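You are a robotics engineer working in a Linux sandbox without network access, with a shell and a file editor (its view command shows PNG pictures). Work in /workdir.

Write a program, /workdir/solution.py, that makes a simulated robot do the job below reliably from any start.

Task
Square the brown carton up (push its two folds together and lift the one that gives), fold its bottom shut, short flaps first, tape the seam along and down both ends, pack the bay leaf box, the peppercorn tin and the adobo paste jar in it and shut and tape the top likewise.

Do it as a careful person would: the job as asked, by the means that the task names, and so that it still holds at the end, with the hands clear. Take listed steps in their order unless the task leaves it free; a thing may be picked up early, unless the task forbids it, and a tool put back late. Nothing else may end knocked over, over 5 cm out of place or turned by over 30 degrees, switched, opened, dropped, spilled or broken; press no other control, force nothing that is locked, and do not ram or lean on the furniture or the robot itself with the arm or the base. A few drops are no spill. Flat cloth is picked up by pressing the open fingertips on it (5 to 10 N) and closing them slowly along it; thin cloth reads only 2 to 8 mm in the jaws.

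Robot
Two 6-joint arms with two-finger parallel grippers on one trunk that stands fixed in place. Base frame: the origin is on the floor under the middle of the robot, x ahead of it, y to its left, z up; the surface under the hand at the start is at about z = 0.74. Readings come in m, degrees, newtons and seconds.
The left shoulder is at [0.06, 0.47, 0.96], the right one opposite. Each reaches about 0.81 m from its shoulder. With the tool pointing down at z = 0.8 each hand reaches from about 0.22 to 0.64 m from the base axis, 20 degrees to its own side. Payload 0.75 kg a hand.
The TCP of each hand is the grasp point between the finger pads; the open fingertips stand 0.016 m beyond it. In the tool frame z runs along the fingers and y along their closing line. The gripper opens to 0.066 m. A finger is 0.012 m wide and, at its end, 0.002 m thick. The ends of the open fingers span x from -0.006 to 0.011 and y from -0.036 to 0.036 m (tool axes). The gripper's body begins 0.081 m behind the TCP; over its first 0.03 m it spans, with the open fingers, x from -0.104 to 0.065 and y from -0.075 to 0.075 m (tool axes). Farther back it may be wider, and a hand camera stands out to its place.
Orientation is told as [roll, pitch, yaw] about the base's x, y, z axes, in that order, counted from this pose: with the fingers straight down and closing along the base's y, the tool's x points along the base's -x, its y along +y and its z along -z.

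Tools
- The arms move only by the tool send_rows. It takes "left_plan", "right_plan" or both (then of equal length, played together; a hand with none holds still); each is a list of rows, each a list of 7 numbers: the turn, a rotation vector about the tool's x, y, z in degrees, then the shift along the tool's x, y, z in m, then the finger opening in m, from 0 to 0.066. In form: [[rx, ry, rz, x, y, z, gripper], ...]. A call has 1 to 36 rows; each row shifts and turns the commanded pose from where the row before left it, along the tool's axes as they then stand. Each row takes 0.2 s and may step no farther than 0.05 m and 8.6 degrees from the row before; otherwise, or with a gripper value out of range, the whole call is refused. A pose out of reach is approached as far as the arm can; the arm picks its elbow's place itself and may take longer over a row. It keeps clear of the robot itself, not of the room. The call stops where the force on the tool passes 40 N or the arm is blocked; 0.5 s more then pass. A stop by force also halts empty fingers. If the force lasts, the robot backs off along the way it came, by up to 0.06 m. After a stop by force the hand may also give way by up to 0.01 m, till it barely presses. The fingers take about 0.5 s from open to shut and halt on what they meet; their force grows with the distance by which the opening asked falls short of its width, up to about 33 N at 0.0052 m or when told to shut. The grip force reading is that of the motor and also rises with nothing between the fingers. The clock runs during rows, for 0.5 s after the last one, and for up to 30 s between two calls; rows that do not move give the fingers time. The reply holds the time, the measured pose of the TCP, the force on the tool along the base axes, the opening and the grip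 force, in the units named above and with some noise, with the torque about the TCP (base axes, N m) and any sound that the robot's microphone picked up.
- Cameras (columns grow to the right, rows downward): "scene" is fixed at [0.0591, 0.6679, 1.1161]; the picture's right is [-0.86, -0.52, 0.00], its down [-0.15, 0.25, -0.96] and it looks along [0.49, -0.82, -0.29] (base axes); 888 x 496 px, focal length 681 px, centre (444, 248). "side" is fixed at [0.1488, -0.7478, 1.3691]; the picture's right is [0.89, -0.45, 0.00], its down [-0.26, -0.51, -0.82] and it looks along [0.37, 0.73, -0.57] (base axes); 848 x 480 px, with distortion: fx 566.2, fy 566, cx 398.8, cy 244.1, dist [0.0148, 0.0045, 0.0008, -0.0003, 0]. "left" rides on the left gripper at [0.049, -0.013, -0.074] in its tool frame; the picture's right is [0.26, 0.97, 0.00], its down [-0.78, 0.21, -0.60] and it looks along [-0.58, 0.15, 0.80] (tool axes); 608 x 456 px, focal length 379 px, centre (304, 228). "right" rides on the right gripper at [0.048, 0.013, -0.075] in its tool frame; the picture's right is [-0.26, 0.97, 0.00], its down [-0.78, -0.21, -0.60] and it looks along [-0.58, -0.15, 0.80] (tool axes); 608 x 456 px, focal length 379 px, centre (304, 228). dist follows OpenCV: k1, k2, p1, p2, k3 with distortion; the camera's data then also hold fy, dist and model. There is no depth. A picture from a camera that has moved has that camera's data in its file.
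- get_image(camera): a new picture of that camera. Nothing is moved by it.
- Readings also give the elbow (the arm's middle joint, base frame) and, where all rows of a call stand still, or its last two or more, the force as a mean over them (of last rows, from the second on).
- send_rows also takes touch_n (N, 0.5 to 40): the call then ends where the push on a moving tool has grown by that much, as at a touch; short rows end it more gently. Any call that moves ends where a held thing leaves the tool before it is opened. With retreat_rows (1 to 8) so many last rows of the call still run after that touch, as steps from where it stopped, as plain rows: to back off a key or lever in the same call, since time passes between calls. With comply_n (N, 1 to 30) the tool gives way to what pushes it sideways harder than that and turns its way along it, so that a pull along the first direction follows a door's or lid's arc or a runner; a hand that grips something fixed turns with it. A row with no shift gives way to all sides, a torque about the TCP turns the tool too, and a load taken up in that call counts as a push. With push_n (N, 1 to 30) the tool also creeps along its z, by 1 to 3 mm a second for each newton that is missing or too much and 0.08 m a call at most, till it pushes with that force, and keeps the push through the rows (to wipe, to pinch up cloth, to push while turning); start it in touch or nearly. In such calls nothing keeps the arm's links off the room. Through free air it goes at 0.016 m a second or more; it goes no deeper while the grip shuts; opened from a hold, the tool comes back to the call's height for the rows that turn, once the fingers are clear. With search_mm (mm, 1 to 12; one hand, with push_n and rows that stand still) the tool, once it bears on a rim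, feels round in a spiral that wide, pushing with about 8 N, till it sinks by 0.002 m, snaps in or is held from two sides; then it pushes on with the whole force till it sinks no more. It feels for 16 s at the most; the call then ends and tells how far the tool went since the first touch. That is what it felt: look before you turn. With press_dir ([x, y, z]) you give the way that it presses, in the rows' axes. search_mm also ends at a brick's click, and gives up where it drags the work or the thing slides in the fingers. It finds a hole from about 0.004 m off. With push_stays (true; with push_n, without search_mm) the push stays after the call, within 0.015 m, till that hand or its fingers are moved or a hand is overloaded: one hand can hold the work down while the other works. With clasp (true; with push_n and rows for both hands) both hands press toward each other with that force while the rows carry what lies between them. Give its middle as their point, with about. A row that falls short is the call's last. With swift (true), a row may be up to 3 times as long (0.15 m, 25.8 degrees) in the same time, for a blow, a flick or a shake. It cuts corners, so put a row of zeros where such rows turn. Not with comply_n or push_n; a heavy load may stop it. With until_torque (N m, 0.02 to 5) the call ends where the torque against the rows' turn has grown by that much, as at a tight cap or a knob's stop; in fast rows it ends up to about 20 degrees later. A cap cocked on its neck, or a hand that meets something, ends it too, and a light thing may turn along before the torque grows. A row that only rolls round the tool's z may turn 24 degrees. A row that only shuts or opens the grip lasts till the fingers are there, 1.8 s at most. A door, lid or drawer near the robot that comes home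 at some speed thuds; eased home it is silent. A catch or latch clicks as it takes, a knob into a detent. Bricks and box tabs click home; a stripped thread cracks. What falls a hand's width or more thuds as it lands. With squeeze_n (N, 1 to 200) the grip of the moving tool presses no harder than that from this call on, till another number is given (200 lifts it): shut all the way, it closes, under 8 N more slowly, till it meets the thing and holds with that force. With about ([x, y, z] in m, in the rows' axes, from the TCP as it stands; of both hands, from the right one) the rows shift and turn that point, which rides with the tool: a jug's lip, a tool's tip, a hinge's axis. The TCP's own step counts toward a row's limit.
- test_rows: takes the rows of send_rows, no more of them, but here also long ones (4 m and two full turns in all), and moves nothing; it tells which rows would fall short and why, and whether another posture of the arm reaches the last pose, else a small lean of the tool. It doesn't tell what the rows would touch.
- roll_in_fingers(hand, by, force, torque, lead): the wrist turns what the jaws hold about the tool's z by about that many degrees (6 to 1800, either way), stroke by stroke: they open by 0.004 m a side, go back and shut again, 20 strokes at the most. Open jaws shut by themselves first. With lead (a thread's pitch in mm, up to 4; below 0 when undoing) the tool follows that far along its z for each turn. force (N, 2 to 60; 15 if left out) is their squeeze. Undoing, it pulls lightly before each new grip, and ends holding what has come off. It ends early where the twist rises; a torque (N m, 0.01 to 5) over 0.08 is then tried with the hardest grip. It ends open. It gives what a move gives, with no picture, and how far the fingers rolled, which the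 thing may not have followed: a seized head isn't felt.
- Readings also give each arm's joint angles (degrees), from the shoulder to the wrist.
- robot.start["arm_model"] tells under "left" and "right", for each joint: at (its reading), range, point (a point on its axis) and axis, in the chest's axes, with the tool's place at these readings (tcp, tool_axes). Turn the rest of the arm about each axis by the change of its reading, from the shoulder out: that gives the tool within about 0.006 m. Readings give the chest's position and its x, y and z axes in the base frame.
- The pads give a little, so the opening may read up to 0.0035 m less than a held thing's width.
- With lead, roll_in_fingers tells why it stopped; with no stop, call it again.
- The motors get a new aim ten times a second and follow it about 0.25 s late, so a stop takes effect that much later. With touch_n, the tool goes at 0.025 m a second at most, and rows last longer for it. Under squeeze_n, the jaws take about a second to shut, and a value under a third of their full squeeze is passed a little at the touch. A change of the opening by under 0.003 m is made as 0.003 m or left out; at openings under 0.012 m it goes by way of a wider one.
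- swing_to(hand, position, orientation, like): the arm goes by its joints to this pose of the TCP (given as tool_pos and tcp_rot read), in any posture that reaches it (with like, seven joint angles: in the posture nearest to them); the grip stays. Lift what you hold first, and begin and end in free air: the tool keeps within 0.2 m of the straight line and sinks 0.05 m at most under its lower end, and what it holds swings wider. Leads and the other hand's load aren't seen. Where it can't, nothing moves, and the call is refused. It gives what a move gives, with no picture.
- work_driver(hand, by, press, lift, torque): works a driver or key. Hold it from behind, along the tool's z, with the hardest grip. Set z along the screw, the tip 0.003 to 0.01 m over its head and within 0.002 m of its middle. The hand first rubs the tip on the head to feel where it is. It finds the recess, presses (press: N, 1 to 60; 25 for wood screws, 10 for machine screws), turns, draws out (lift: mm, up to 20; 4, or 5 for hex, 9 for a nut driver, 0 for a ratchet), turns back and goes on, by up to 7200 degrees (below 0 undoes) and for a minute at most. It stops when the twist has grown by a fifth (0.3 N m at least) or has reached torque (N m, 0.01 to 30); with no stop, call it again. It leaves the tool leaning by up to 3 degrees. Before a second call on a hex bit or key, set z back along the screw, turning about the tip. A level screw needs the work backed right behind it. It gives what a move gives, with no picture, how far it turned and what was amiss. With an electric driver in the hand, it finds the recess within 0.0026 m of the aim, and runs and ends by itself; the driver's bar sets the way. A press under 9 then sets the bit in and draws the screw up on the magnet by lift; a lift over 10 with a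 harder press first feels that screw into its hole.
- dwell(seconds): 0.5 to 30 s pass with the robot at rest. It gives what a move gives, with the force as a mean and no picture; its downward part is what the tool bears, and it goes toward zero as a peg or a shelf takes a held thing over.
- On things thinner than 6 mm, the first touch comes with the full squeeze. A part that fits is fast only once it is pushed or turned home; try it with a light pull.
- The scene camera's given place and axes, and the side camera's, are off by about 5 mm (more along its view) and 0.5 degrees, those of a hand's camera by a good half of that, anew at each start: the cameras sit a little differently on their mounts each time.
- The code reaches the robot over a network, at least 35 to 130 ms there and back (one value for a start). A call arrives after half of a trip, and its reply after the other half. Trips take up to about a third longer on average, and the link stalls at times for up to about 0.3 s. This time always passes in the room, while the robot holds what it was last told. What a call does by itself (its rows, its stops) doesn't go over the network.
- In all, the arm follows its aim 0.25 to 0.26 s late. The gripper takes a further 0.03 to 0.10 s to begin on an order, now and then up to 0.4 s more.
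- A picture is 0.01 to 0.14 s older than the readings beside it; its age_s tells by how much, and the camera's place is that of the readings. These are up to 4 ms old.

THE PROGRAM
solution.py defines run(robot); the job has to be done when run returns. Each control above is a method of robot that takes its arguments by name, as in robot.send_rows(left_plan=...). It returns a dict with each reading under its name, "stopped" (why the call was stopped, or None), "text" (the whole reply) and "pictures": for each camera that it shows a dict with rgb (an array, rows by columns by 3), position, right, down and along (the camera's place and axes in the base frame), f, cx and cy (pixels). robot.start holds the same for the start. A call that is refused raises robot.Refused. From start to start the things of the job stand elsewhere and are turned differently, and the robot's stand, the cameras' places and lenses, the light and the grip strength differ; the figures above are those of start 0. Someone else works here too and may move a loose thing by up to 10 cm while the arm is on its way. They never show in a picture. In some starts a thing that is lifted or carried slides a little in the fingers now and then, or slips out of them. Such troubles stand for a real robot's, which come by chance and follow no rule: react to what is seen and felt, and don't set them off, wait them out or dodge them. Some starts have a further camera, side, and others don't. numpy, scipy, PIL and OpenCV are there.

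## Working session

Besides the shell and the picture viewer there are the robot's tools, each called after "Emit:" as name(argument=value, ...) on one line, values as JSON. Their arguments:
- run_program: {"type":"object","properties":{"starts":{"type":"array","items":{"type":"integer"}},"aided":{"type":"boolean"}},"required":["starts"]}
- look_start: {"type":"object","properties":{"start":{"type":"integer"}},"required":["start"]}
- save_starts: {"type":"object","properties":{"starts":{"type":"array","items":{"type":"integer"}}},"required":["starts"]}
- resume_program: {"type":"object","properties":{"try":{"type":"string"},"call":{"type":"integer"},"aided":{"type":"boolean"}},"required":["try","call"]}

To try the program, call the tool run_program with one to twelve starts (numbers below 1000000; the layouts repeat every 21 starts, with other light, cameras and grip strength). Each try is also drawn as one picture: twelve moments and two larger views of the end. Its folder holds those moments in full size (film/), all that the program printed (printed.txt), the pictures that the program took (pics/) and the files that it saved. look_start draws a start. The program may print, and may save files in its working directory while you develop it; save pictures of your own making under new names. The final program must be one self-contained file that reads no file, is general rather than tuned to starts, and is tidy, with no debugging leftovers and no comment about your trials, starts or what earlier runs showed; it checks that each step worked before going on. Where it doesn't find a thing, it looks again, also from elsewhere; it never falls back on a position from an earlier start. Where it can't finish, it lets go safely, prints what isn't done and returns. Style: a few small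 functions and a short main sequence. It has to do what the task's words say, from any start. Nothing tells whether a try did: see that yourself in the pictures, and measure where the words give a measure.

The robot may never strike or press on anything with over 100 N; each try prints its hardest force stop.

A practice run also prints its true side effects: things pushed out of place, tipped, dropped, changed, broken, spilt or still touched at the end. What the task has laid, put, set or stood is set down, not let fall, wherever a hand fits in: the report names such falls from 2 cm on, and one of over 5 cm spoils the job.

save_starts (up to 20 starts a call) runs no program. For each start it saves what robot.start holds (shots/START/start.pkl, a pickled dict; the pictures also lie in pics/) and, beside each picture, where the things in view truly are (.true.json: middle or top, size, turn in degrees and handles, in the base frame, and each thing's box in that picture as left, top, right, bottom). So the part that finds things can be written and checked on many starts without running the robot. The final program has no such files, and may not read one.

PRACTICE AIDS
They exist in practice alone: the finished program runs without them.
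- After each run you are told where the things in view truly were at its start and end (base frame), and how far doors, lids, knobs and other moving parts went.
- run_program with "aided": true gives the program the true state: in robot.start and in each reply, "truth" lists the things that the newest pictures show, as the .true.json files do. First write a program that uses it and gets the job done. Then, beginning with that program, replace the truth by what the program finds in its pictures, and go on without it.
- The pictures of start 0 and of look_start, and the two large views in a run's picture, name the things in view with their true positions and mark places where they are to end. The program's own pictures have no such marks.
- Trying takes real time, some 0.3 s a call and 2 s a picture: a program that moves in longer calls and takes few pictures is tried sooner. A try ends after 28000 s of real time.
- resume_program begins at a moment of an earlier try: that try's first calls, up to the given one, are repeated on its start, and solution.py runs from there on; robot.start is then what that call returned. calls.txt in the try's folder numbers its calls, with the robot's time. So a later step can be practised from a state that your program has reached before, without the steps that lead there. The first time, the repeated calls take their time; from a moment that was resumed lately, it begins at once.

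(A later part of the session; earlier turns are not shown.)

```bash
cd /workdir && cat src/h_plan.py src/i_pack.py
```

```text
# ---------------------------------------------------------------- choosing where to work

HAND_POINTS = np.vstack([block(*[np.linspace(low, high, 2 + int((high - low) / 0.035)) for low, high in part]) for part in (
    ((-0.017, 0.027), (-0.075, 0.075), (-0.1, -0.076)), ((0.027, 0.068), (-0.035, 0.035), (-0.095, -0.073)),
    ((-0.04, 0.035), (-0.035, 0.035), (-0.23, -0.1)), ((-0.12, -0.063), (-0.045, 0.045), (-0.142, -0.1)))])
PLATFORM = V(0.19, 0.83)                         # the front and the top of what the arms stand on
FLAT_RIM = flat_outline()[0][::3] * V(1, 1, 0)


def rim_points(kind):
    """Points round the foot of a thing."""
    *half, radius, _ = kind.hull
    steps = block(np.linspace(-1, 1, 9), (-1, 1), [0]), block((-1, 1), np.linspace(-1, 1, 9), [0])
    return np.array([step * V(*half, 0) + radius * unit(step) for step in np.vstack(steps)])


def distance_beyond(*excess):
    """The distance from a body, given how far points lie beyond its faces; below zero within it."""
    return np.linalg.norm(np.maximum(excess, 0), axis=0) + np.minimum(np.max(excess, axis=0), 0)


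def over(value, limit, scale):
    return (max(0.0, value - limit) / scale) ** 2


class Room:
    """Where the things stand, and between which distances from the robot there is known to be bare table."""

    def __init__(self, front, back):
        self.front, self.back, self.things = front, back, {}
        self.parking = None             # where the gun lies between its uses

    def note(self, kind, site):
        self.things[kind.name] = (kind, site)
        return site

    def site(self, kind):
        return self.things[kind.name][1]

    def gap(self, points, without=()):
        """The least distance from points to a thing; below zero within one."""
        least = 1.0
        for kind, site in self.things.values():
            if not any(kind is other for other in without):
                *half, radius, top = kind.hull
                local = (points - site.place) @ site.axes
                side = distance_beyond(*(np.abs(local[:, :2]) - half).T) - radius
                least = min(least, distance_beyond(side, local[:, 2] - top).min())
        return least

    def crowding(self, points, without=()):
        """A cost that grows as a thing's foot comes near other things or the back of the table."""
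        return over(-self.gap(points, without), -0.022, 0.008) + over(points[:, 0].max(), self.back - 0.005, 0.008)

    def strain(self, side, pose, without=(), margin=0.018):
        """A cost that grows as a hand nears the end of its reach, a straight wrist, the robot's own frame or a thing."""
        p, R, grip = pose[:3]
        wrist = p - R[:, 2] * HAND
        span, q = np.linalg.norm(wrist - SHOULDER[side]), posture(side, p, R)
        hand = p + np.vstack([HAND_POINTS, *finger_points(grip)]) @ R.T
        joints = 30 if q is None else over(0.3, q[4], 0.05) + over(q[1], JOINT_MAX[1] - 0.06, 0.02)
        return (joints + over(span, 0.568, 0.008) + over(0.2, span, 0.02)
                + over(0.02, distance_beyond(*(hand[:, ::2] - PLATFORM).T).min(), 0.006)
                + over(-self.gap(hand, without), -margin, 0.008))

    def strains(self, pairs, without=()):
        return [self.strain(side, pose, without) for pair in pairs for side, pose in zip(SHOULDER, pair)]


def best_site(costs, liked, seeds, leeway=V(0.05, 0.05, 10), present=None):
    """The site with the least sum of costs, and otherwise nearest to one that is liked; the present one if that will do."""
    site = lambda x: Site(liked.place + V(x[0], x[1], 0), liked.yaw + x[2])
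    score = lambda x: -sum(costs(site(x))) - np.sum((x / leeway) ** 2)
    x = max((climb(score, V(*seed), V(0.03, 0.03, 8)) for seed in seeds), key=score)
    say('    site', site(x).place[:2].round(3), '%.0f' % site(x).yaw, 'cost %.1f' % -score(x), {i: round(float(c), 1) for i, c in enumerate(costs(site(x))) if c > 0.5}, present and 'present %.1f' % -score(V(*(present.place - liked.place)[:2], present.yaw - liked.yaw)) or '')
    if present and score(V(*(present.place - liked.place)[:2], present.yaw - liked.yaw)) > score(x) - 1.5:
        return present
    return site(x)


SEEDS = [(0, 0, 0), (-0.06, -0.03, 0), (0.03, -0.02, -15), (0, -0.05, 20)]
HOME = Site(V(0.41, -0.18, TABLE), -98)


def squaring_site(room, start, without=()):
    """Where both hands get at the flat carton's folds and can clasp it once it is open; it is slid there, then swivelled."""
    def costs(flat):
        pairs = [(at_left_fold(flat, 0.008), at_right_fold(flat, 0, gap=0.015)),
                 (at_left_fold(flat, 0.018, 0.002, 38), at_right_fold(flat, 138)),
                 tumbling(flat.moved(u=-0.008), UPEND, False, 0.02)]
        slid = swivelled(flat, start.yaw - flat.yaw)
        return [*room.strains(pairs, without), over(0.36, flat.place[0], 0.01), 1.5 * (abs(flat.yaw - start.yaw) > 0.1),
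                *[room.crowding(site.points(FLAT_RIM), without) for site in (start.toward(slid, 0.6), slid, flat)]]
    seeds = [(0, -0.03, start.yaw + 95), (-0.03, -0.07, start.yaw + 95), *SEEDS]
    return best_site(costs, Site(V(0.4, -0.11, TABLE), -95), seeds, V(0.05, 0.05, 20), start)


def swivelling_site(room, start, goal):
    """Where on its way to a goal the flat carton can be swivelled."""
    degrees = goal.yaw - start.yaw

    def costs(flat):
        pose = swivelling(flat, degrees, 0, 0.015)
        return [room.strain('right', pose),
                *[room.crowding(swivelled(flat, degrees * share).points(FLAT_RIM)) for share in (0, 0.5, 1)]]
    return best_site(costs, swivelled(goal, -degrees), SEEDS[:1], V(0.02, 0.02, 0.01))


def folding_poses(rim):
    return [(left_on_short(rim, 80), right_on_short(rim, -rim.u, -18)), (left_on_near(rim, -30), wedging(rim, -0.12, OPEN)),
            (left_on_near(rim, 72), wedging(rim, 0, OPEN)), (bracing(rim, 0.025), right_on_far(rim, -10))]


def taping_poses(rim):
    return [(holding(rim), rolling(rim, u, 0.07)) for u in (0.2, -0.02)]


def closing_site(room, carton, without, present=None):
    """Where the upper flaps can be shut and taped."""
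    def costs(box):
        rim = carton.but(site=box).rim
        pairs = taping_poses(rim) + ([] if carton.flaps == SHUT else folding_poses(rim))
        return [*room.strains(pairs, without), room.crowding(box.points(rim_points(BOX)), without)]
    return best_site(costs, HOME, SEEDS, V(0.06, 0.06, 10), present)


def landing_site(room, how, liked, free):
    """Where near a liked site a tumble can end, with some free space between the carton and other things."""
    def costs(box):
        foot = box.points(rim_points(BOX))
        return [*room.strains([tumbling(box, how, True, gap) for gap in (0, 0.035)], [GUN]), room.crowding(foot, [GUN]),
                over(-room.gap(foot, [GUN]), -free, 0.015)]
    return best_site(costs, liked, SEEDS[:1], V(0.04, 0.05, 8))


def lying_site(room):
    def costs(box):
        pairs = [tumbling(box, LAY_BACK, True, 0.02), tumbling(box, STAND_UP, False, 0.02)]
        return [*room.strains(pairs, [GUN]), room.crowding(box.points(block((-END, 0, END), (-0.055, 0.127), [0])), [GUN])]
    return best_site(costs, HOME, SEEDS)


def turning_site(room, carton):
    """Where the carton can be turned end for end."""
    def costs(box):
        pairs = [steering(rim, wall, 0.015) for stop, came in ((Site(box.place, -130), 180), (Site(box.place, -220), 270))
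                 for rim, wall in ((led_to(carton, stop), came), (carton.but(site=stop).rim, came + 90))]
        circle = box.points(drum(0, 0, math.hypot(END, SIDE_WALL) - 0.01, [0]))
        return [*room.strains(pairs, [GUN, BOX]), room.crowding(circle, [GUN, BOX])]
    return best_site(costs, HOME, SEEDS[:2], V(0.06, 0.06, 90), carton.site)


def shifting(room, carton, goal):
    """The tumble without a turn that takes the carton to a goal, clasped as near to its middle as the arms allow."""
    def cost(how):
        pairs = [tumbling(site, how, False, gap) for site in (carton.site, goal) for gap in (0, 0.02)]
        return sum(room.strains(pairs, [GUN, BOX])) + (how.offset[1] / 0.02) ** 2
    return min((Tumble(carton.lie, carton.lie, 0, V(0, v, 0.034), -14) for v in np.linspace(-0.04, 0.04, 9)), key=cost)


def parking_site(room, home, flat, boxes):
    """Where near its home the gun is out of the way of the flat carton and the right hand."""
    poses = [at_right_fold(flat, 0, gap=0.015)] + [tumbling(box, how, done, 0.03)[1] for box, how, done in boxes]

    def costs(gun):
        alone = Room(room.front, room.back)
        alone.note(GUN, gun)
        return [*[alone.strain('right', pose, margin=0.022) for pose in poses], over(home.place[1] - gun.place[1], 0.19, 0.005),
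                over(-alone.gap(flat.points(FLAT_RIM)), -0.03, 0.008), alone.strain('right', raised(pivoting(gun, 44), 0.07), [GUN])]
    return best_site(costs, home, [(0, 0, 0), (0, -0.18, 0)], V(0.02, 0.1, 5))


# ---------------------------------------------------------------- packing

# The fingers tilt along the thing's azimuth and grip it off its middle by along; lean and veer help them to reach.
Grasp = namedtuple('Grasp', 'side azimuth tilt along lean veer', defaults=(0, 0))
PACKING_TILT = 27
LIFT = {'left': 0.08, 'right': 0.2}              # the right hand has to pass over the carton
SLOTS = {BAY.name: (-1, 1), TIN.name: (1, 1), JAR.name: (1, -1)}      # corners of the carton


def grasping(kind, item, grasp, grip=OPEN):
    way = heading(grasp.azimuth)
    axes = turn(way, grasp.lean) @ pointing(grasp.azimuth + grasp.veer, grasp.tilt)
    return item.at(0, 0, kind.hull[3] - 0.009) + way * grasp.along, axes, grip, NONE


def grasp_cost(room, kind, item, grasp):
    pose = grasping(kind, item, grasp)
    stages = pose, raised(pose, LIFT[grasp.side])
    if any(inverse(grasp.side, *stage[:2]) is None for stage in stages):
        return 1000.0
    return float(max(room.strain(grasp.side, stage, (kind, TRAY), 0.013) for stage in stages))


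def packing_grasp(room, kind, item):
    """The cost of the best grasp with which the right hand can put a thing into the carton, and that grasp."""
    radial = bearing(item.place - SHOULDER['right'])
    azimuths = (item.yaw, item.yaw + 180) if kind.period else radial + np.arange(-60, 61, 15)
    grasps = [Grasp('right', azimuth, PACKING_TILT + more, 0.02 * (kind is BAY)) for azimuth in azimuths for more in (0, 7, 14)]
    unease = lambda grasp: 1 - cosd(grasp.azimuth - radial) + over(grasp.tilt, PACKING_TILT, 7)
    return min((grasp_cost(room, kind, item, grasp) + unease(grasp), grasp) for grasp in grasps)


def fetching_grasp(room, kind, item):
    """Likewise for any grasp of either hand that will do to bring the thing nearer."""
    grasps = []
    for side, tilt, lean in itertools.product(SHOULDER, (5, 20, 30, 40, 48), (0, -7, 7, -14, 14, -20, 20)):
        if kind.period:
            ways = itertools.product((item.yaw, item.yaw + 180), (0, -0.025, 0.025), (0, -12, 12))
        else:
            ways = [(bearing(item.place - SHOULDER[side]) + turned, 0, 0) for turned in range(-90, 91, 15)]
        grasps += [Grasp(side, azimuth, tilt, along, lean, veer) for azimuth, along, veer in ways]
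    unease = lambda grasp: np.sum((V(*grasp[2:]) / V(45, 0.03, 10, 10)) ** 2)
    return min((grasp_cost(room, kind, item, grasp) + unease(grasp) + 0.3 * (1 - cosd(grasp.azimuth - bearing(item.place - SHOULDER[grasp.side]))), grasp) for grasp in grasps)


def halfway(room, kind, grasp):
    """The cost of the best free spot where the right hand can take a thing over, that spot, and the grasp that sets it down."""
    tray, best = room.site(TRAY), (np.inf, None, None)
    for x, y, yaw in itertools.product(np.arange(room.front + 0.04, room.back - 0.03, 0.015),
                                       np.arange(-0.01, 0.19, 0.015), (35, 55, 75, 95)):
        item = Site(V(x, y, TABLE), yaw)
        foot = item.points(rim_points(kind))
        on_tray = np.all(np.abs((foot - tray.place) @ tray.axes)[:, :2] < V(0.069, 0.114))
        cost = over(-room.gap(foot, (kind, TRAY) if on_tray else (kind,)), -0.018, 0.005) + ((y - 0.07) / 0.1) ** 2
        if cost < min(best[0], 8):
            cost += min(grasp_cost(room, kind, item, Grasp('right', yaw, PACKING_TILT + more, 0.02 * (kind is BAY))) + more / 7
                        for more in (0, 7))
            for azimuth in (yaw, yaw - 180) if kind.period else (yaw - 40, yaw - 130):
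                way = Grasp(grasp.side, azimuth, grasp.tilt, grasp.along)
                best = min(best, (cost + grasp_cost(room, kind, item, way), item, way), key=lambda choice: choice[0])
    return best


def route(room, kind):
    """The cost of packing a thing, its first grasp, and the spot and grasp to set it down with if it needs a second."""
    direct = *packing_grasp(room, kind, room.site(kind)), None
    if direct[0] < 3:
        return direct
    cost, grasp = fetching_grasp(room, kind, room.site(kind))
    further, *relay = halfway(room, kind, grasp)
    return direct if direct[0] < 3 + cost + further else (3 + cost + further, grasp, relay)


def check_held(arm, kind):
    if not 0.042 < arm.opening < 0.058:
        raise Trouble(f'the {kind.name} is not in the fingers')


def pick(rig, arm, kind, item, grasp):
    """Grips a thing and lifts it; the hand's camera tells whether it has stayed as it was in the fingers."""
    send(rig, arm, raised(grasping(kind, item, grasp), LIFT[arm.side]))
    item = hover_over(rig, arm, kind, item, raised(grasping(kind, item, grasp), 0.06))
    pose = grasping(kind, item, grasp)
    wide = (pose[0] + heading(grasp.azimuth - 90) * 0.032 * sind(grasp.lean), *pose[1:])   # for a leaning hand's lower finger
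    hover_over(rig, arm, kind, item, raised(wide, 0.03))
    rig.settle(arm)
    lower_round(rig, arm, raised(wide, 0.018), raised(pose, 0.016), pose)
    rig.one(arm, [(*pose[:2], 0, NONE)] * 6, squeeze_n=9 if kind is BAY else 16)
    show('gripped', kind)
    check_held(arm, kind)
    before = rig.look(arm).marks(kind.colour)
    heights = 0.003, 0.006, 0.008, 0.009, 0.01, 0.03, LIFT[arm.side]
    rig.one(arm, arm.line(*[raised(arm.pose, height) for height in heights], step=0.018))
    show('lifted', kind)
    check_held(arm, kind)
    after = rig.look(arm).marks(kind.colour)
    say('      kept', kind.name, (before > 0.5).sum(), '%.2f' % np.mean(after[before > 0.5] < -0.5))
    if ((before > 0.5) & (after < -0.5)).sum() > 0.3 * (before > 0.5).sum():
        raise Trouble(f'the {kind.name} has slid in the fingers')


def put_down(rig, arm, kind, item, grasp):
    pose = grasping(kind, item, grasp, 0)
    send(rig, arm, raised(pose, LIFT[arm.side]))
    rig.one(arm, arm.line(raised(pose, 0.02), step=0.02))
    rig.settle(arm)
    rig.one(arm, arm.line(raised(pose, -0.002), step=0.005))
    show('put', kind)
    check_held(arm, kind)
    rig.one(arm, arm.line(*[(None, None, OPEN)] * 4, raised((*pose[:2], OPEN), LIFT[arm.side]), step=0.015))
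    show('let go', kind)


def put_in(rig, kind, box):
    """Lowers a thing between the open flaps, moves it over to its corner and lets go of it on the floor."""
    arm, (end, side) = rig.right, SLOTS[kind.name]
    axes = box.axes @ pointing(90 * side, PACKING_TILT)
    at = lambda u, v, z, lean=0: (box.at(end * u, side * v, kind.hull[3] - 0.005 + z), turn(box.v, -end * lean) @ axes)
    way_in = [at(0, 0.018, 0.155), at(0, 0.041, 0.135), at(0, 0.042, 0.06), at(0.04, 0.042, 0.025, 9)]
    rig.travel(None, (*at(0, 0.018, 0.2), 0))
    rig.settle(arm)
    rig.move(right=arm.line(*way_in, step=0.012))
    rig.settle(arm)
    show('in', kind)
    rig.move(right=arm.line(at(0.04, 0.042, 0.003, 9), step=0.005))
    show('floor', kind)
    check_held(arm, kind)
    rig.move(right=arm.line(*[(None, None, 0.062)] * 4, at(0.04, 0.042, 0.04, 9), *way_in[2::-1], at(0, 0.018, 0.21), step=0.012))
    show('packed', kind)


def toppling(side, lie, site, angle, gap=0):
    """The shut fingertips on the left face of a thing on edge, when it has tipped by an angle to its right."""
    _, half, _, height = lie.hull
    point = site.at(0, -half) + site.axes @ turn(X, angle) @ V(0, 2 * half + 0.003 + gap, height - 0.012)
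    return with_tip(point, pointing(bearing(site.place - SHOULDER[side]), 15), 0)


def topple(rig, room, lie, site):
    """Pushes a thing that stands on edge over: onto its underside, unless there is no room on that side."""
    length, half, _, height = lie.hull
    last, alone = bearing((height, 2 * half)) + 12, [room.things[lie.name][0]]

    def cost(choice):
        arm, way = choice
        poses = [toppling(arm.side, lie, way, *stage) for stage in ((0, 0.025), (last, 0))]
        landing = way.points(block((-length, length), (-half - height - 0.02, 0), [0.02]))
        return (sum(room.strain(arm.side, pose, alone) for pose in poses) + room.crowding(landing, alone)
                + over(room.front + 0.03, landing[:, 0].mean(), 0.005) + 10 * (way is not site and lie.period > 180))
    arm, site = min(itertools.product(rig.arms, [site, site.moved(yaw=180)]), key=cost)
    start = toppling(arm.side, lie, site, 0, 0.025)
    park(rig, rig.left if arm is rig.right else rig.right)
    send(rig, arm, in_reach(arm.side, raised(start, 0.12)))
    rig.one(arm, arm.line(raised(start, 0.025)))
    rig.settle(arm)
    lower_round(rig, arm, start)
    rig.one(arm, arm.line(*[toppling(arm.side, lie, site, angle) for angle in np.linspace(0, last, 9)], step=0.005))
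    rig.one(arm, arm.line(in_reach(arm.side, raised(arm.pose, 0.12))))


def find_lying(rig, room, arm, kind):
    """The site of a thing that may have fallen; it is first laid as it should lie."""
    lies = LIES.get(kind.name, [kind])
    for _ in range(7):
        before = room.site(kind)
        lie, site = search(rig, arm, lies, before)
        if not room.note(kind, site).near(before, 0.05, 1000):      # it is seen better from right above
            continue
        if lie is lies[0]:
            return site
        if lie is GUN_UPSIDE_DOWN:
            room.note(kind, turn_gun_over(rig, site, room.parking))
        else:
            topple(rig, room, lie, site)
    raise Trouble(f'the {kind.name} could not be laid flat')
```

```bash
cd /workdir && cat src/k_job.py src/z_main.py; cat dev/h2.py
```

```text
# ---------------------------------------------------------------- the job

class Job:
    """The steps of the job. Each sees what came of it, and can be begun again after trouble."""

    def __init__(self, rig):
        self.rig = rig
        self.guesses = []               # what the carton may be like, the likeliest first
        self.in_hand = None             # the arm that holds something, what that is, and how to put it back
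        self.lost = None                # the arm that has lost something, and what
        self.waiting = [BAY, TIN, JAR]
        self.flaws = []
        self.pivot = HOME.place         # where the carton is turned round
        self.room = self.carton = self.views = self.landing = self.gun_home = None

    def survey(self):
        rig = self.rig
        flat, views = calibrate(rig)
        foot = flat.points(FLAT_RIM)[:, 0]
        room = self.room = Room(min(0.29, foot.min()), foot.max() + 0.02)
        if room.back < 0.57:
            behind = V(room.back, HOME.place[1], TABLE)
            room.back = max(room.back, bare_depth(view_from(rig, rig.right, behind + V(-0.17, 0, 0.42), behind), behind))
        say('    front %.3f back %.3f (%.3f)' % (room.front, room.back, foot.max() + 0.02))
        for arm, kind, side in ((rig.right, GUN, V(0.45, -0.57, TABLE)), (rig.left, TRAY, V(0.48, 0.15, TABLE))):
            room.note(kind, look_for(rig, arm, kind, find(views, kind, side, 0.3) or Site(side, 0)))
        for kind in self.waiting:
            room.note(kind, look_for(rig, rig.left, kind, find(views, kind, room.site(TRAY).place, 0.15) or room.site(TRAY)))
        park(rig, rig.left)
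        self.gun_home, self.carton = room.site(GUN), Carton(flat, 'lying', STANDING, True, 88)

    def make_room(self):
        """Chooses where to work, and moves the gun aside if it is in the way there."""
        room = self.room
        squaring = squaring_site(room, self.carton.site, [GUN])
        inverted = closing_site(room, self.carton.but(lie='inverted'), [GUN])
        upright = closing_site(room, self.carton.but(lie='upright'), [GUN, *self.waiting])
        self.landing = {'inverted': landing_site(room, UPEND, inverted, 0), 'lying': lying_site(room),
                        'upright': landing_site(room, STAND_UP, upright, 0.07)}
        clasps = [(squaring, UPEND, False), (self.landing['inverted'], UPEND, True),
                  (self.landing['lying'], STAND_UP, False), (self.landing['upright'], STAND_UP, True)]
        handy = Site(np.minimum(self.gun_home.place, V(0.44, 0, TABLE)), self.gun_home.yaw)
        room.parking = parking_site(room, handy, squaring, clasps)
        if not parking_site(room, room.site(GUN), squaring, clasps[:2]).near(room.site(GUN), 0.012, 5):
            self.fetch_gun()
            self.lay_gun(room.parking)

    def fetch_gun(self):
        gun = find_lying(self.rig, self.room, self.rig.right, GUN)
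        self.in_hand = self.rig.right, GUN, lambda: self.lay_gun(self.room.parking)
        take_gun(self.rig, gun)
        if cosd(gun.yaw - self.room.parking.yaw) < 0.7:
            bring_round(self.rig, raised(pivoting(self.room.parking, 44), 0.07))

    def lay_gun(self, site):
        lay_gun_down(self.rig, self.room.note(GUN, site))
        self.in_hand = None

    def return_gun(self):
        for _ in range(3):
            if find_lying(self.rig, self.room, self.rig.right, GUN).near(self.gun_home, 0.025, 15):
                return
            self.fetch_gun()
            self.lay_gun(self.gun_home)
        raise Trouble('the tape gun is not in its place')

    def see(self, arms=None):
        """Finds the carton again, and which of the guesses about it is right."""
        for _ in range(3):
            self.views = carton_views(self.rig, arms or self.rig.arms, self.guesses[0])
            fits = sorted((fit_carton(self.views, guess) for guess in self.guesses), key=lambda fit: -fit[0])
            if {SHUT, AJAR} <= {guess.flaps for guess in self.guesses}:
                is_shut = slot_width(self.views[-1], fits[0][2].rim) < 0.005
                say('      slot %.0f' % (1000 * slot_width(self.views[-1], fits[0][2].rim)))
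                fits = [fit for fit in fits if (fit[2].flaps == SHUT) == is_shut]
            _, share, best = fits[0]
            self.carton = best.but(site=best.site.facing(np.mean([guess.site.yaw for guess in self.guesses])))
            told(BOX, self.carton.site, '')
            if share > 0.4 and self.carton.site.near(self.guesses[0].site, 0.05, 360):
                self.guesses = [self.carton]
                return self.carton
            self.guesses = [guess.but(site=Site(self.carton.site.place, guess.site.yaw)) for guess in self.guesses]
        raise Trouble('the carton is not seen as it should be')

    def expect(self, **changes):
        """Notes what a move should make of the carton, beside what it was before."""
        self.guesses = [self.carton.but(**changes), self.carton]

    def carry(self, choose):
        """Carries the carton to the site that is chosen for it, unless it may stay where it is."""
        for _ in range(3):
            before, goal = self.carton, choose()
            if before.site.near(goal, 0.012, 5):
                return
            self.expect(site=goal)
            tumble(self.rig, before.site, goal, shifting(self.room, before, goal))
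            self.see()
        raise Trouble('the carton could not be moved to its place')

    def place_flat(self):
        for tries in range(8):
            flat = look_for(self.rig, self.rig.right, FLAT, self.carton.site.moved(u=0.075)).moved(u=-0.075)
            self.carton = self.carton.but(site=flat, skew=90)
            goal = squaring_site(self.room, flat)
            if flat.near(goal, 0.006 + 0.002 * tries, 2 + 0.5 * tries):
                return
            degrees = goal.yaw - flat.yaw
            stop = swivelling_site(self.room, flat, goal) if abs(degrees) > 2 else goal
            if abs(degrees) > 2 and flat.near(stop, 0.025, 1):
                self.expect(site=swivelled(flat, degrees))
                swivel(self.rig, flat, degrees)
            else:
                self.expect(site=Site(stop.place, flat.yaw))
                slide(self.rig, flat, stop.place)
            self.carton = self.guesses[0]
        raise Trouble('the flat carton could not be moved to its place')

    def square_up(self):
        for _ in range(3):
            if self.carton.lie != 'lying' or self.carton.skew < 5:
                return
            if self.carton.skew > 80:
                self.place_flat()
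            self.guesses = [self.carton.but(skew=skew) for skew in (0, 40, 85)]
            square(self.rig, self.carton.site, min(84, 90 - self.carton.skew))
            self.see()
        raise Trouble('the carton does not stay square')

    def upend(self):
        self.square_up()
        self.turn_over(UPEND)

    def turn_over(self, how):
        before = self.carton
        if before.lie == how.before:
            self.expect(site=self.landing[how.after], lie=how.after, flaps=STANDING, open_below=how is UPEND,
                        skew=before.skew * (how is UPEND))
            tumble(self.rig, before.site, self.landing[how.after], how)
            self.see()
        if self.carton.lie != how.after:
            raise Trouble('the carton did not turn over')

    def shut(self):
        """Folds the upper flaps, and leaves the left hand holding the long ones down."""
        rig = self.rig
        self.carry(lambda: closing_site(self.room, self.carton, [GUN, BOX], self.carton.site))
        for before, after, fold in ((STANDING, SHORT_IN, fold_short_flaps), (SHORT_IN, NEAR_IN, fold_near_flap)):
            if self.carton.flaps == before:
                self.expect(flaps=after)
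                fold(rig, self.carton.rim)
                if self.see().flaps != after:
                    raise Trouble('a flap did not stay folded')
        before = self.carton
        if before.flaps == SHUT:
            return take_hold(rig, before.rim)
        self.guesses = [before.but(flaps=flaps) for flaps in (SHUT, AJAR, NEAR_IN)]
        fold_long_flaps(rig, before.rim, 30 * (before.flaps == AJAR))
        if self.see([rig.right]).flaps != SHUT:
            raise Trouble('the long flaps are not shut')

    def tape_end(self, last=False):
        """Shuts the carton, and tapes the right half of its seam and the end wall below that."""
        rig = self.rig
        for _ in range(3):
            self.shut()
            rim = self.carton.rim
            self.guesses = [self.carton, self.carton.but(flaps=AJAR)]
            self.fetch_gun()
            tape_half(rig, rim)
            let_go(rig, rim)
            self.lay_gun(self.gun_home if last else self.room.parking)
            if self.see().flaps != SHUT:
                raise Trouble('the tape does not hold the flaps')
            if is_taped(rig, self.carton.rim):
                return
        self.flaws.append('the tape has a gap')

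    def turn_round(self):
        """Turns the carton end for end, in three stages."""
        if self.carton.site.yaw > -120:
            self.carry(lambda: turning_site(self.room, self.carton))
            self.pivot = self.carton.site.place
        for yaw in (-130, -220, HOME.yaw - 180):
            before = self.carton
            if before.site.yaw > yaw + 12:
                self.expect(site=Site(self.pivot, yaw))
                steer(self.rig, before.rim, led_to(before, Site(self.pivot, yaw)))
                if self.see().site.yaw > yaw + 12:
                    raise Trouble('the carton did not turn round')
        self.carton = self.carton.but(site=self.carton.site.moved(yaw=180))
        self.guesses = [self.carton]

    def next_to_pack(self):
        """The first thing that can be packed with ease, or else the easiest, and its route."""
        routes = []
        for kind in self.waiting:
            routes.append((*route(self.room, kind), kind))
            say('    route', kind.name, '%.1f' % routes[-1][0], routes[-1][1], routes[-1][2] and (routes[-1][2][0].place[:2], routes[-1][2][1]))
            if routes[-1][0] < 9:
                break
        cost, grasp, relay, kind = min(routes, key=lambda choice: choice[0])
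        if cost > 200:
            raise Trouble(f'the {kind.name} is out of reach')
        return kind, grasp, relay

    def is_packed(self, kind):
        """Looks into the carton, and strikes a thing off if it is seen there."""
        box = self.carton.site
        view = view_from(self.rig, self.rig.right, box.at(0, 0, 0.38), box.place, 40)
        inside = view.cover([box.points(block((-0.105, 0.105), (-0.07, 0.07), (0.01, 0.05)))], view.pose)
        say('    inside', [(k.name[:3], int((view.marks(k.colour)[inside > 0] > 0.5).sum())) for k in (BAY, TIN, JAR)])
        if (view.marks(kind.colour)[inside > 0] > 0.5).sum() < 300:
            return False
        self.waiting.remove(kind)
        del self.room.things[kind.name]
        return True

    def pack_one(self):
        """Takes the next thing to the carton, by way of a spot between the hands if need be."""
        rig, room = self.rig, self.room
        room.note(BOX, self.carton.site)
        for _ in range(4):
            kind, grasp, relay = self.next_to_pack()
            arm = getattr(rig, grasp.side)
            park(rig, rig.left if arm is rig.right else rig.right)
            before = room.site(kind)
            item = room.note(kind, look_for(rig, arm, kind, before))
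            if not item.near(before, 0.02, 360) or kind.period and abs(sind(item.yaw - before.yaw)) > 0.17:
                continue
            self.in_hand = arm, kind, lambda: put_down(rig, arm, kind, item, grasp)
            pick(rig, arm, kind, item, grasp)
            if relay:
                put_down(rig, arm, kind, room.note(kind, relay[0]), relay[1])
                self.in_hand = None
                continue
            put_in(rig, kind, self.carton.site)
            self.in_hand = None
            if not self.is_packed(kind):
                self.flaws.append(f'the {kind.name} is not seen in the carton')
                self.waiting.remove(kind)
                del room.things[kind.name]
            return self.see()
        raise Trouble(f'the {kind.name} could not be brought to the carton')

    def pack(self, count):
        while len(self.waiting) > 3 - count:
            self.pack_one()

    def withdraw(self):
        """Lifts both hands clear; puts back what one of them holds, or looks for what it has lost."""
        rig = self.rig
        rig.move(*[arm.line(*way_out(arm), step=0.015) for arm in rig.arms])
        for arm in rig.arms:
            rig.anchor(arm)
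        if self.in_hand:
            arm, kind, put_back = self.in_hand
            if arm.grip == 0 and arm.opening > 0.012:
                put_back()
            elif arm.grip == 0:
                self.lost = arm, kind
                self.room.note(kind, Site(V(*arm.at[0][:2], TABLE), self.room.site(kind).yaw))
            arm.load, arm.lever, self.in_hand = (0, NONE), NONE, None
        if self.lost:
            arm, kind = self.lost
            if kind is GUN or not self.is_packed(kind):
                find_lying(rig, self.room, arm, kind)
            self.lost = None

    def insist(self, step):
        """Tries a step till it works; after trouble, withdraws and looks at the carton first."""
        for tries in range(8):
            try:
                if tries:
                    self.withdraw()
                    if self.guesses:
                        self.see()
                return step()
            except Trouble as error:
                trouble = error
                say('TROUBLE', error, '@', [f.name for f in traceback.extract_tb(error.__traceback__)][1:])
        raise trouble

    def give_up(self):
        """Puts down what is held, returns the gun if that can be done, and takes the hands away."""
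        for step in (self.withdraw, self.gun_home and self.return_gun, self.withdraw):
            try:
                if step:
                    step()
            except Trouble as trouble:
                print('Not cleared away, as', trouble)


def steps_of(job):
    return [('finding the things', job.survey),
            ('making room', job.make_room),
            ('squaring the carton up', job.square_up),
            ('turning its bottom up', job.upend),
            ('shutting its bottom and taping one end', job.tape_end),
            ('turning it round', job.turn_round),
            ('taping the other end of its bottom', job.tape_end),
            ('laying it on its side', lambda: job.turn_over(LAY_BACK)),
            ('standing it up', lambda: job.turn_over(STAND_UP)),
            *[(f'packing thing {count} of 3', lambda count=count: job.pack(count)) for count in (1, 2, 3)],
            ('shutting its top and taping one end', job.tape_end),
            ('turning it round again', job.turn_round),
            ('taping the other end of its top', lambda: job.tape_end(last=True)),
            ('putting the tape gun back', job.return_gun)]


def run(robot):
    job = Job(Rig(robot))
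    steps = steps_of(job)
    try:
        while steps:
            job.insist(steps[0][1])
            del steps[0]
    except Trouble as trouble:
        print(f'Stopped, as {trouble}. Not done:', '; '.join(name for name, _ in steps))
        job.give_up()
    for flaw in job.flaws:
        print('Not sure to be right:', flaw)
    if not steps and not job.flaws:
        print('The carton is packed, and taped below and above.')
import os, pickle, time, traceback, io
np.set_printoptions(precision=3, suppress=True, linewidth=170)
DRY = False
FITS = []
LOG = open('log.txt', 'w')
def say(*a, **k): print(*a, **k, file=LOG, flush=True)
class Spy:
    def __init__(s, robot, first=0):
        s.robot = robot; s.start = robot.start; s.Refused = robot.Refused; s.n = first; s.log = []; s.truth = {}; s.rig = None; s.rep = robot.start; s.note('start', {}, robot.start)
    def note(s, name, kw, rep):
        for t in rep.get('truth', []):
            n = t['name'].replace('brown carton ', ''); old = s.truth.get(n)
            if old and 'centre' in t and n in ('bay leaf box', 'peppercorn tin', 'adobo paste jar', 'pink tray', 'leaflet', 'red tape gun', 'brown carton'):
                far = all(np.linalg.norm(V(*r[h + '_tool_pos']) - c) > (0.13 if 'tin' in n or 'jar' in n or 'bay' in n else 0.22) for r in (rep, s.rep) if 'left_tool_pos' in r for h in ('left', 'right') for c in (V(*t['centre']), V(*old['centre'])))
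                if (far or n in ('pink tray', 'leaflet')) and np.linalg.norm(V(*t['centre']) - old['centre']) > 0.006: say('    MOVED', n, old['centre'], t['centre'], old['yaw'], t['yaw'], t['tilt'], 'calls', old['call'], s.n)
            s.truth[n] = dict(t, call=s.n)
        if 'left_tool_pos' in rep: s.rep = rep
        arms = {a.side: pickle.loads(pickle.dumps(a.__dict__)) for a in (s.rig.left, s.rig.right)} if s.rig else None
        s.log.append(dict(call=s.n, name=name, kw={k: v for k, v in kw.items() if 'plan' not in k}, arms=arms,
                          rep={k: ({c: {a: b for a, b in p.items() if a != 'rgb'} for c, p in v.items()} if k == 'pictures' else v) for k, v in rep.items()}))
        if name not in ('start', 'get_image'):
            for line in rep['text'].split('\n'):
                if line.strip() and not line.startswith(('t:', 'left_', 'right_', 'chest', 'left joints', 'right joints', 'truth', 'stops so far')): say('    call', s.n, line[:230])
    def __getattr__(s, name):
        def call(**kw):
            rep = getattr(s.robot, name)(**kw); s.n += 1; s.note(name, kw, rep); return rep
        return call
NAMES = {'tray': 'pink tray', 'tape gun': 'red tape gun', 'flat carton': 'brown carton'}
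def told(kind, site, text):
    T = SPY.truth; out = ['      saw', kind.name, site.place[:2], '%.1f' % site.yaw]
    if kind is BOX and 'left wall' in T and 'right wall' in T:
        a, b = V(*T['left wall']['centre']), V(*T['right wall']['centre']); t = dict(centre=(a + b) / 2, yaw=bearing(b - a), call=min(T['left wall']['call'], T['right wall']['call']))
        text += ' w %.1f' % T['left wall']['now'] + ' | ' + ' | '.join(FITS); FITS.clear()
    else: t = T.get(NAMES.get(kind.name, kind.name))
    if t:
        c = V(*t['centre']) + (heading(t['yaw']) * 0.075 if kind is FLAT else 0)
        out += ['err', ((site.place - c)[:2] * 1000).round().astype(int), '%.1f' % ((site.yaw - t['yaw'] + 90) % 180 - 90) if kind.period else '', 'old' if t['call'] < SPY.n - 4 else '']
    say(*out, text)
def peek(arm): SPY.rig.look(arm)
def show(tag='', thing=None):
    T = SPY.truth; g = lambda n: T.get(n, {}).get('now'); c = T.get('brown carton', {}); r = SPY.rig
    f = lambda v: '/'.join('-' if x is None else f'{x:.0f}' for x in v)
    out = [f"[{SPY.n}] {tag} t={SPY.rep['t']:.0f}"] + [f"{a.side[0]}:e{f((a.at[0] - a.goal[0]) * 1000)} F{f(a.force)} o{a.opening * 1000:.0f}" + (f' J{f(np.degrees(a.reading - a.target))}' if np.abs(a.reading - a.target).max() > 0.1 else '') for a in (r.left, r.right)]
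    if T: out += ['w', g('left wall'), 'b', f([g(n + ' bottom flap') for n in ('left', 'right', 'front', 'back')]), 't', f([g(n + ' top flap') for n in ('left', 'right', 'front', 'back')]), f(V(*c.get('centre', (0, 0, 0))) * 1000), f([c.get('yaw'), c.get('tilt')])]
    t = T.get('red tape gun' if thing == 1 else thing.name) if thing else None
    if t:
        arm = min(r.arms, key=lambda a: np.linalg.norm(a.at[0] - t['centre'])); p, R = arm.at
        out += ['|', f(V(*t['centre']) * 1000), f([t['yaw'], t['tilt']]), 'in hand', f(R.T @ (V(*t['centre']) - p) * 1000), 'old' if t['call'] != SPY.n else '']
    say(*out)
NAMES_OF_STEPS = 'survey plan square upend b_tape1 b_spin b_tape2 back stand pack1 pack2 pack3 t_tape1 t_spin t_tape2 gun'.split()
real_run, real_insist, RealRig = run, Job.insist, Rig
def insist(job, step):
    SPY.job = job; real_insist(job, step); name = NAMES_OF_STEPS.pop(0); say('CHECKPOINT', name, SPY.n, 't=%.0f' % SPY.rep['t'])
    if name == STOP: raise SystemError('stop')
Job.insist = insist
def Rig(robot):
    SPY.rig = RealRig(robot); return SPY.rig
def run(robot):
    global SPY
    SPY = Spy(robot)
    try: real_run(SPY)
    except Exception: say('FAILED', *[l for l in traceback.format_exc().split('\n') if 'File' in l or 'Error' in l or 'Trouble' in l][-6:], sep='\n')
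    finally: pickle.dump(SPY.log, open('log.pkl', 'wb'))
```

```bash
cd /workdir && cat tools/ed.py && cat dry && cat lq tm && ls tools dev && ls runs | tail -12 && df -h . | tail -1
```

```text
def sub(f,a,b,n=1):
    f='/workdir/'+f; s=open(f).read(); assert a in s,(f,a); open(f,'w').write(s.replace(a,b) if n==0 else s.replace(a,b,n))
def between(f,a,b,new):
    f='/workdir/'+f; s=open(f).read(); i=s.index(a); j=s.index(b,i) if b else len(s); open(f,'w').write(s[:i]+new+s[j:])
#!/bin/sh
cd /workdir; python3 tools/dry2.py "range(0,21,2)" $1 > /tmp/d0.txt 2>&1 & python3 tools/dry2.py "range(1,21,2)" $1 > /tmp/d1.txt 2>&1; wait; cat /tmp/d0.txt /tmp/d1.txt | cut -c1-600
#!/bin/sh
# lq RUN pattern width maxlines : key lines of each start's log
cd /workdir; for d in runs/$1_start*; do echo "== ${d##*start}"; grep -E "$2" $d/log.txt | sed -e 's/ o0//g; s/ b [-0-9/]* t [-0-9/]* \([0-9]\)/ \1/' | cut -c1-${3:-130} | head -${4:-12}; done
#!/bin/sh
cd /workdir; for d in runs/$1_*; do s=$(stat -c %Y $d/solution.py); e=$(stat -c %Y $d/log.txt); echo ${d#runs/} $(date -d @$s +%H:%M:%S) $(date -d @$e +%H:%M:%S) $((e-s))s $(tail -1 $d/calls.txt); done
dev:
e20.py
e21.py
e22.py
e23.py
f0.py
h2.py
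harness.py
k1.py
res.py
t1.py
t2.py
t3.py
t4.py
x1.py

tools:
calib1.py
calib2.py
calib3.py
calib4.py
clasp.py
common.py
crop.py
dry.py
dry2.py
dryf.sh
dryx.py
ed.py
flapdata.py
flex.py
flex2.py
flex3.py
gunreach.py
jumps.py
keep2.py
keep3.py
keepout.py
lagfit.py
lagfit2.py
layouts.py
lib.py
montage.py
oor.py
pickviews.py
plans.py
plotlay.py
roller.py
servo1.py
stiff.py
tapecheck.py
tapepics.py
trace.py
truth.py
077_start429
077_start430
077_start431
077_start432
078_start433
078_start434
078_start435
078_start436
078_start437
078_start438
078_start439
078_start440
/dev/vda        252G  3.6G   78G   5% /
```

```bash
cd /workdir && grep -h "TROUBLE" runs/078_*/log.txt runs/077_*/log.txt | sed -e 's/\[ *[-0-9. ]*\]/[..]/' | sort | uniq -c | sort -rn | cut -c1-220 | head -30; grep -h "TROUBLE" runs/074_*/log.txt | sed -e 's/\[ *[-0-9. ]*\]/[..]/' | sort | uniq -c | sort -rn | cut -c1-220 | head -30
```

```text
     35 TROUBLE the tape gun was not found @ ['withdraw', 'find_fallen', 'search', 'search']
     34 TROUBLE the tape gun was heard to fall
     20 TROUBLE the right hand cannot reach [..] @ ['withdraw', 'move', 'steps', 'solve']
      9 TROUBLE the tape gun has moved @ ['back', 'fetch_gun', 'take_gun', 'hover_over']
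      8 TROUBLE the tape gun was not found @ ['withdraw', 'find_lying', 'search', 'search']
      7 TROUBLE the left hand cannot reach [..] @ ['withdraw', 'move', 'steps', 'solve']
      6 TROUBLE the tape gun was not found @ ['back', 'fetch_gun', 'look_for', 'search', 'search']
      6 TROUBLE the right hand cannot reach [..] @ ['withdraw', 'find_fallen', 'search', 'search', 'view_from', 'send', 'travel', 'swing', 'solve']
      2 TROUBLE the right hand fell short @ ['withdraw', 'find_fallen', 'turn_gun_over', 'go', 'move']
      2 TROUBLE the right hand cannot reach [..] @ ['withdraw', 'find_lying', 'search', 'search', 'view_from', 'send', 'travel', 'swing', 'solve']
      1 TROUBLE stopped in row 6 (right hand): the held thing left the tool; the commanded pose is now the measured one @ ['withdraw', 'find_lying', 'turn_gun_over', 'go', 'move']
      1 TROUBLE stopped in row 5 (right hand): the held thing left the tool; the commanded pose is now the measured one @ ['back', 'fetch_gun', 'take_gun', 'move']
      1 TROUBLE stopped in row 3 (right hand): the held thing left the tool; the commanded pose is now the measured one @ ['back', 'lay_gun', 'lay_gun_down', 'go', 'move']
      1 TROUBLE stopped in row 2 (right hand): the force on the tool passed its limit at 45 N (the readings are from after the stop); the commanded pose is now the measured one @ ['back', 'fetch_gun', 'take_gun', 'hover_
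      1 TROUBLE stopped in row 2 (left hand): the force on the tool passed its limit at 40 N (the readings are from after the stop); the commanded pose is now the measured one @ ['square_up', 'square', 'spring_open', 'me
      1 TROUBLE stopped in row 11 (right hand): the held thing left the tool; the commanded pose is now the measured one @ ['back', 'fetch_gun', 'take_gun', 'move']
      1 TROUBLE stopped in row 11 (right hand): the held thing left the tool; the commanded pose is now the measured one @ ['<lambda>', 'drop', 'fetch_gun', 'take_gun', 'move']
      1 TROUBLE stopped in row 10 (right hand): the held thing left the tool; the commanded pose is now the measured one @ ['back', 'fetch_gun', 'bring_round', 'travel', 'move']
      8 TROUBLE the tape gun was not found @ ['tape_end', 'fetch_gun', 'look_for', 'search']
      7 TROUBLE the bay leaf box has moved @ ['<lambda>', 'pack', 'pack_one', 'pick', 'hover_over']
      4 TROUBLE the right hand cannot reach [..] @ ['turn_round', 'carry', 'tumble', 'travel', 'swing', 'solve']
      2 TROUBLE the tape gun was not found @ ['withdraw', 'find_fallen', 'search']
      2 TROUBLE the right hand cannot reach [..] @ ['withdraw', '<lambda>', 'lay_gun', 'lay_gun_down', 'travel', 'swing', 'solve']
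      2 TROUBLE stopped in row 5 (right hand): the held thing left the tool; the commanded pose is now the measured one @ ['tape_end', 'tape_half', 'go', 'move']
      2 TROUBLE stopped in row 4 (right hand): the force on the tool passed its limit at 40 N (the readings are from after the stop); the commanded pose is now the measured one @ ['withdraw', 'move']
      1 TROUBLE the tape does not stick @ ['tape_end', 'tape_half']
      1 TROUBLE the right hand cannot reach [..] @ ['tape_end', 'fetch_gun', 'take_gun', 'move', 'steps', 'solve']
      1 TROUBLE the peppercorn tin has moved @ ['<lambda>', 'pack', 'pack_one', 'pick', 'hover_over']
      1 TROUBLE the carton did not turn round @ ['turn_round']
      1 TROUBLE the adobo paste jar has moved @ ['<lambda>', 'pack', 'pack_one', 'pick', 'hover_over']
      1 TROUBLE stopped in row 3 (right hand): the force on the tool passed its limit at 40 N (the readings are from after the stop); the commanded pose is now the measured one @ ['tape_end', 'tape_half', 'travel', 'move
      1 TROUBLE stopped in row 14 (right hand): the held thing left the tool; the commanded pose is now the measured one @ ['<lambda>', 'pack', 'pack_one', 'pick', 'one', 'move']
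      1 TROUBLE stopped in row 11 (right hand): the held thing left the tool; the commanded pose is now the measured one @ ['tape_end', 'fetch_gun', 'take_gun', 'move']
      1 TROUBLE stopped in row 1 (right hand): the force on the tool passed its limit at 42 N (the readings are from after the stop); the commanded pose is now the measured one @ ['tape_end', 'tape_half', 'settle', 'move
```

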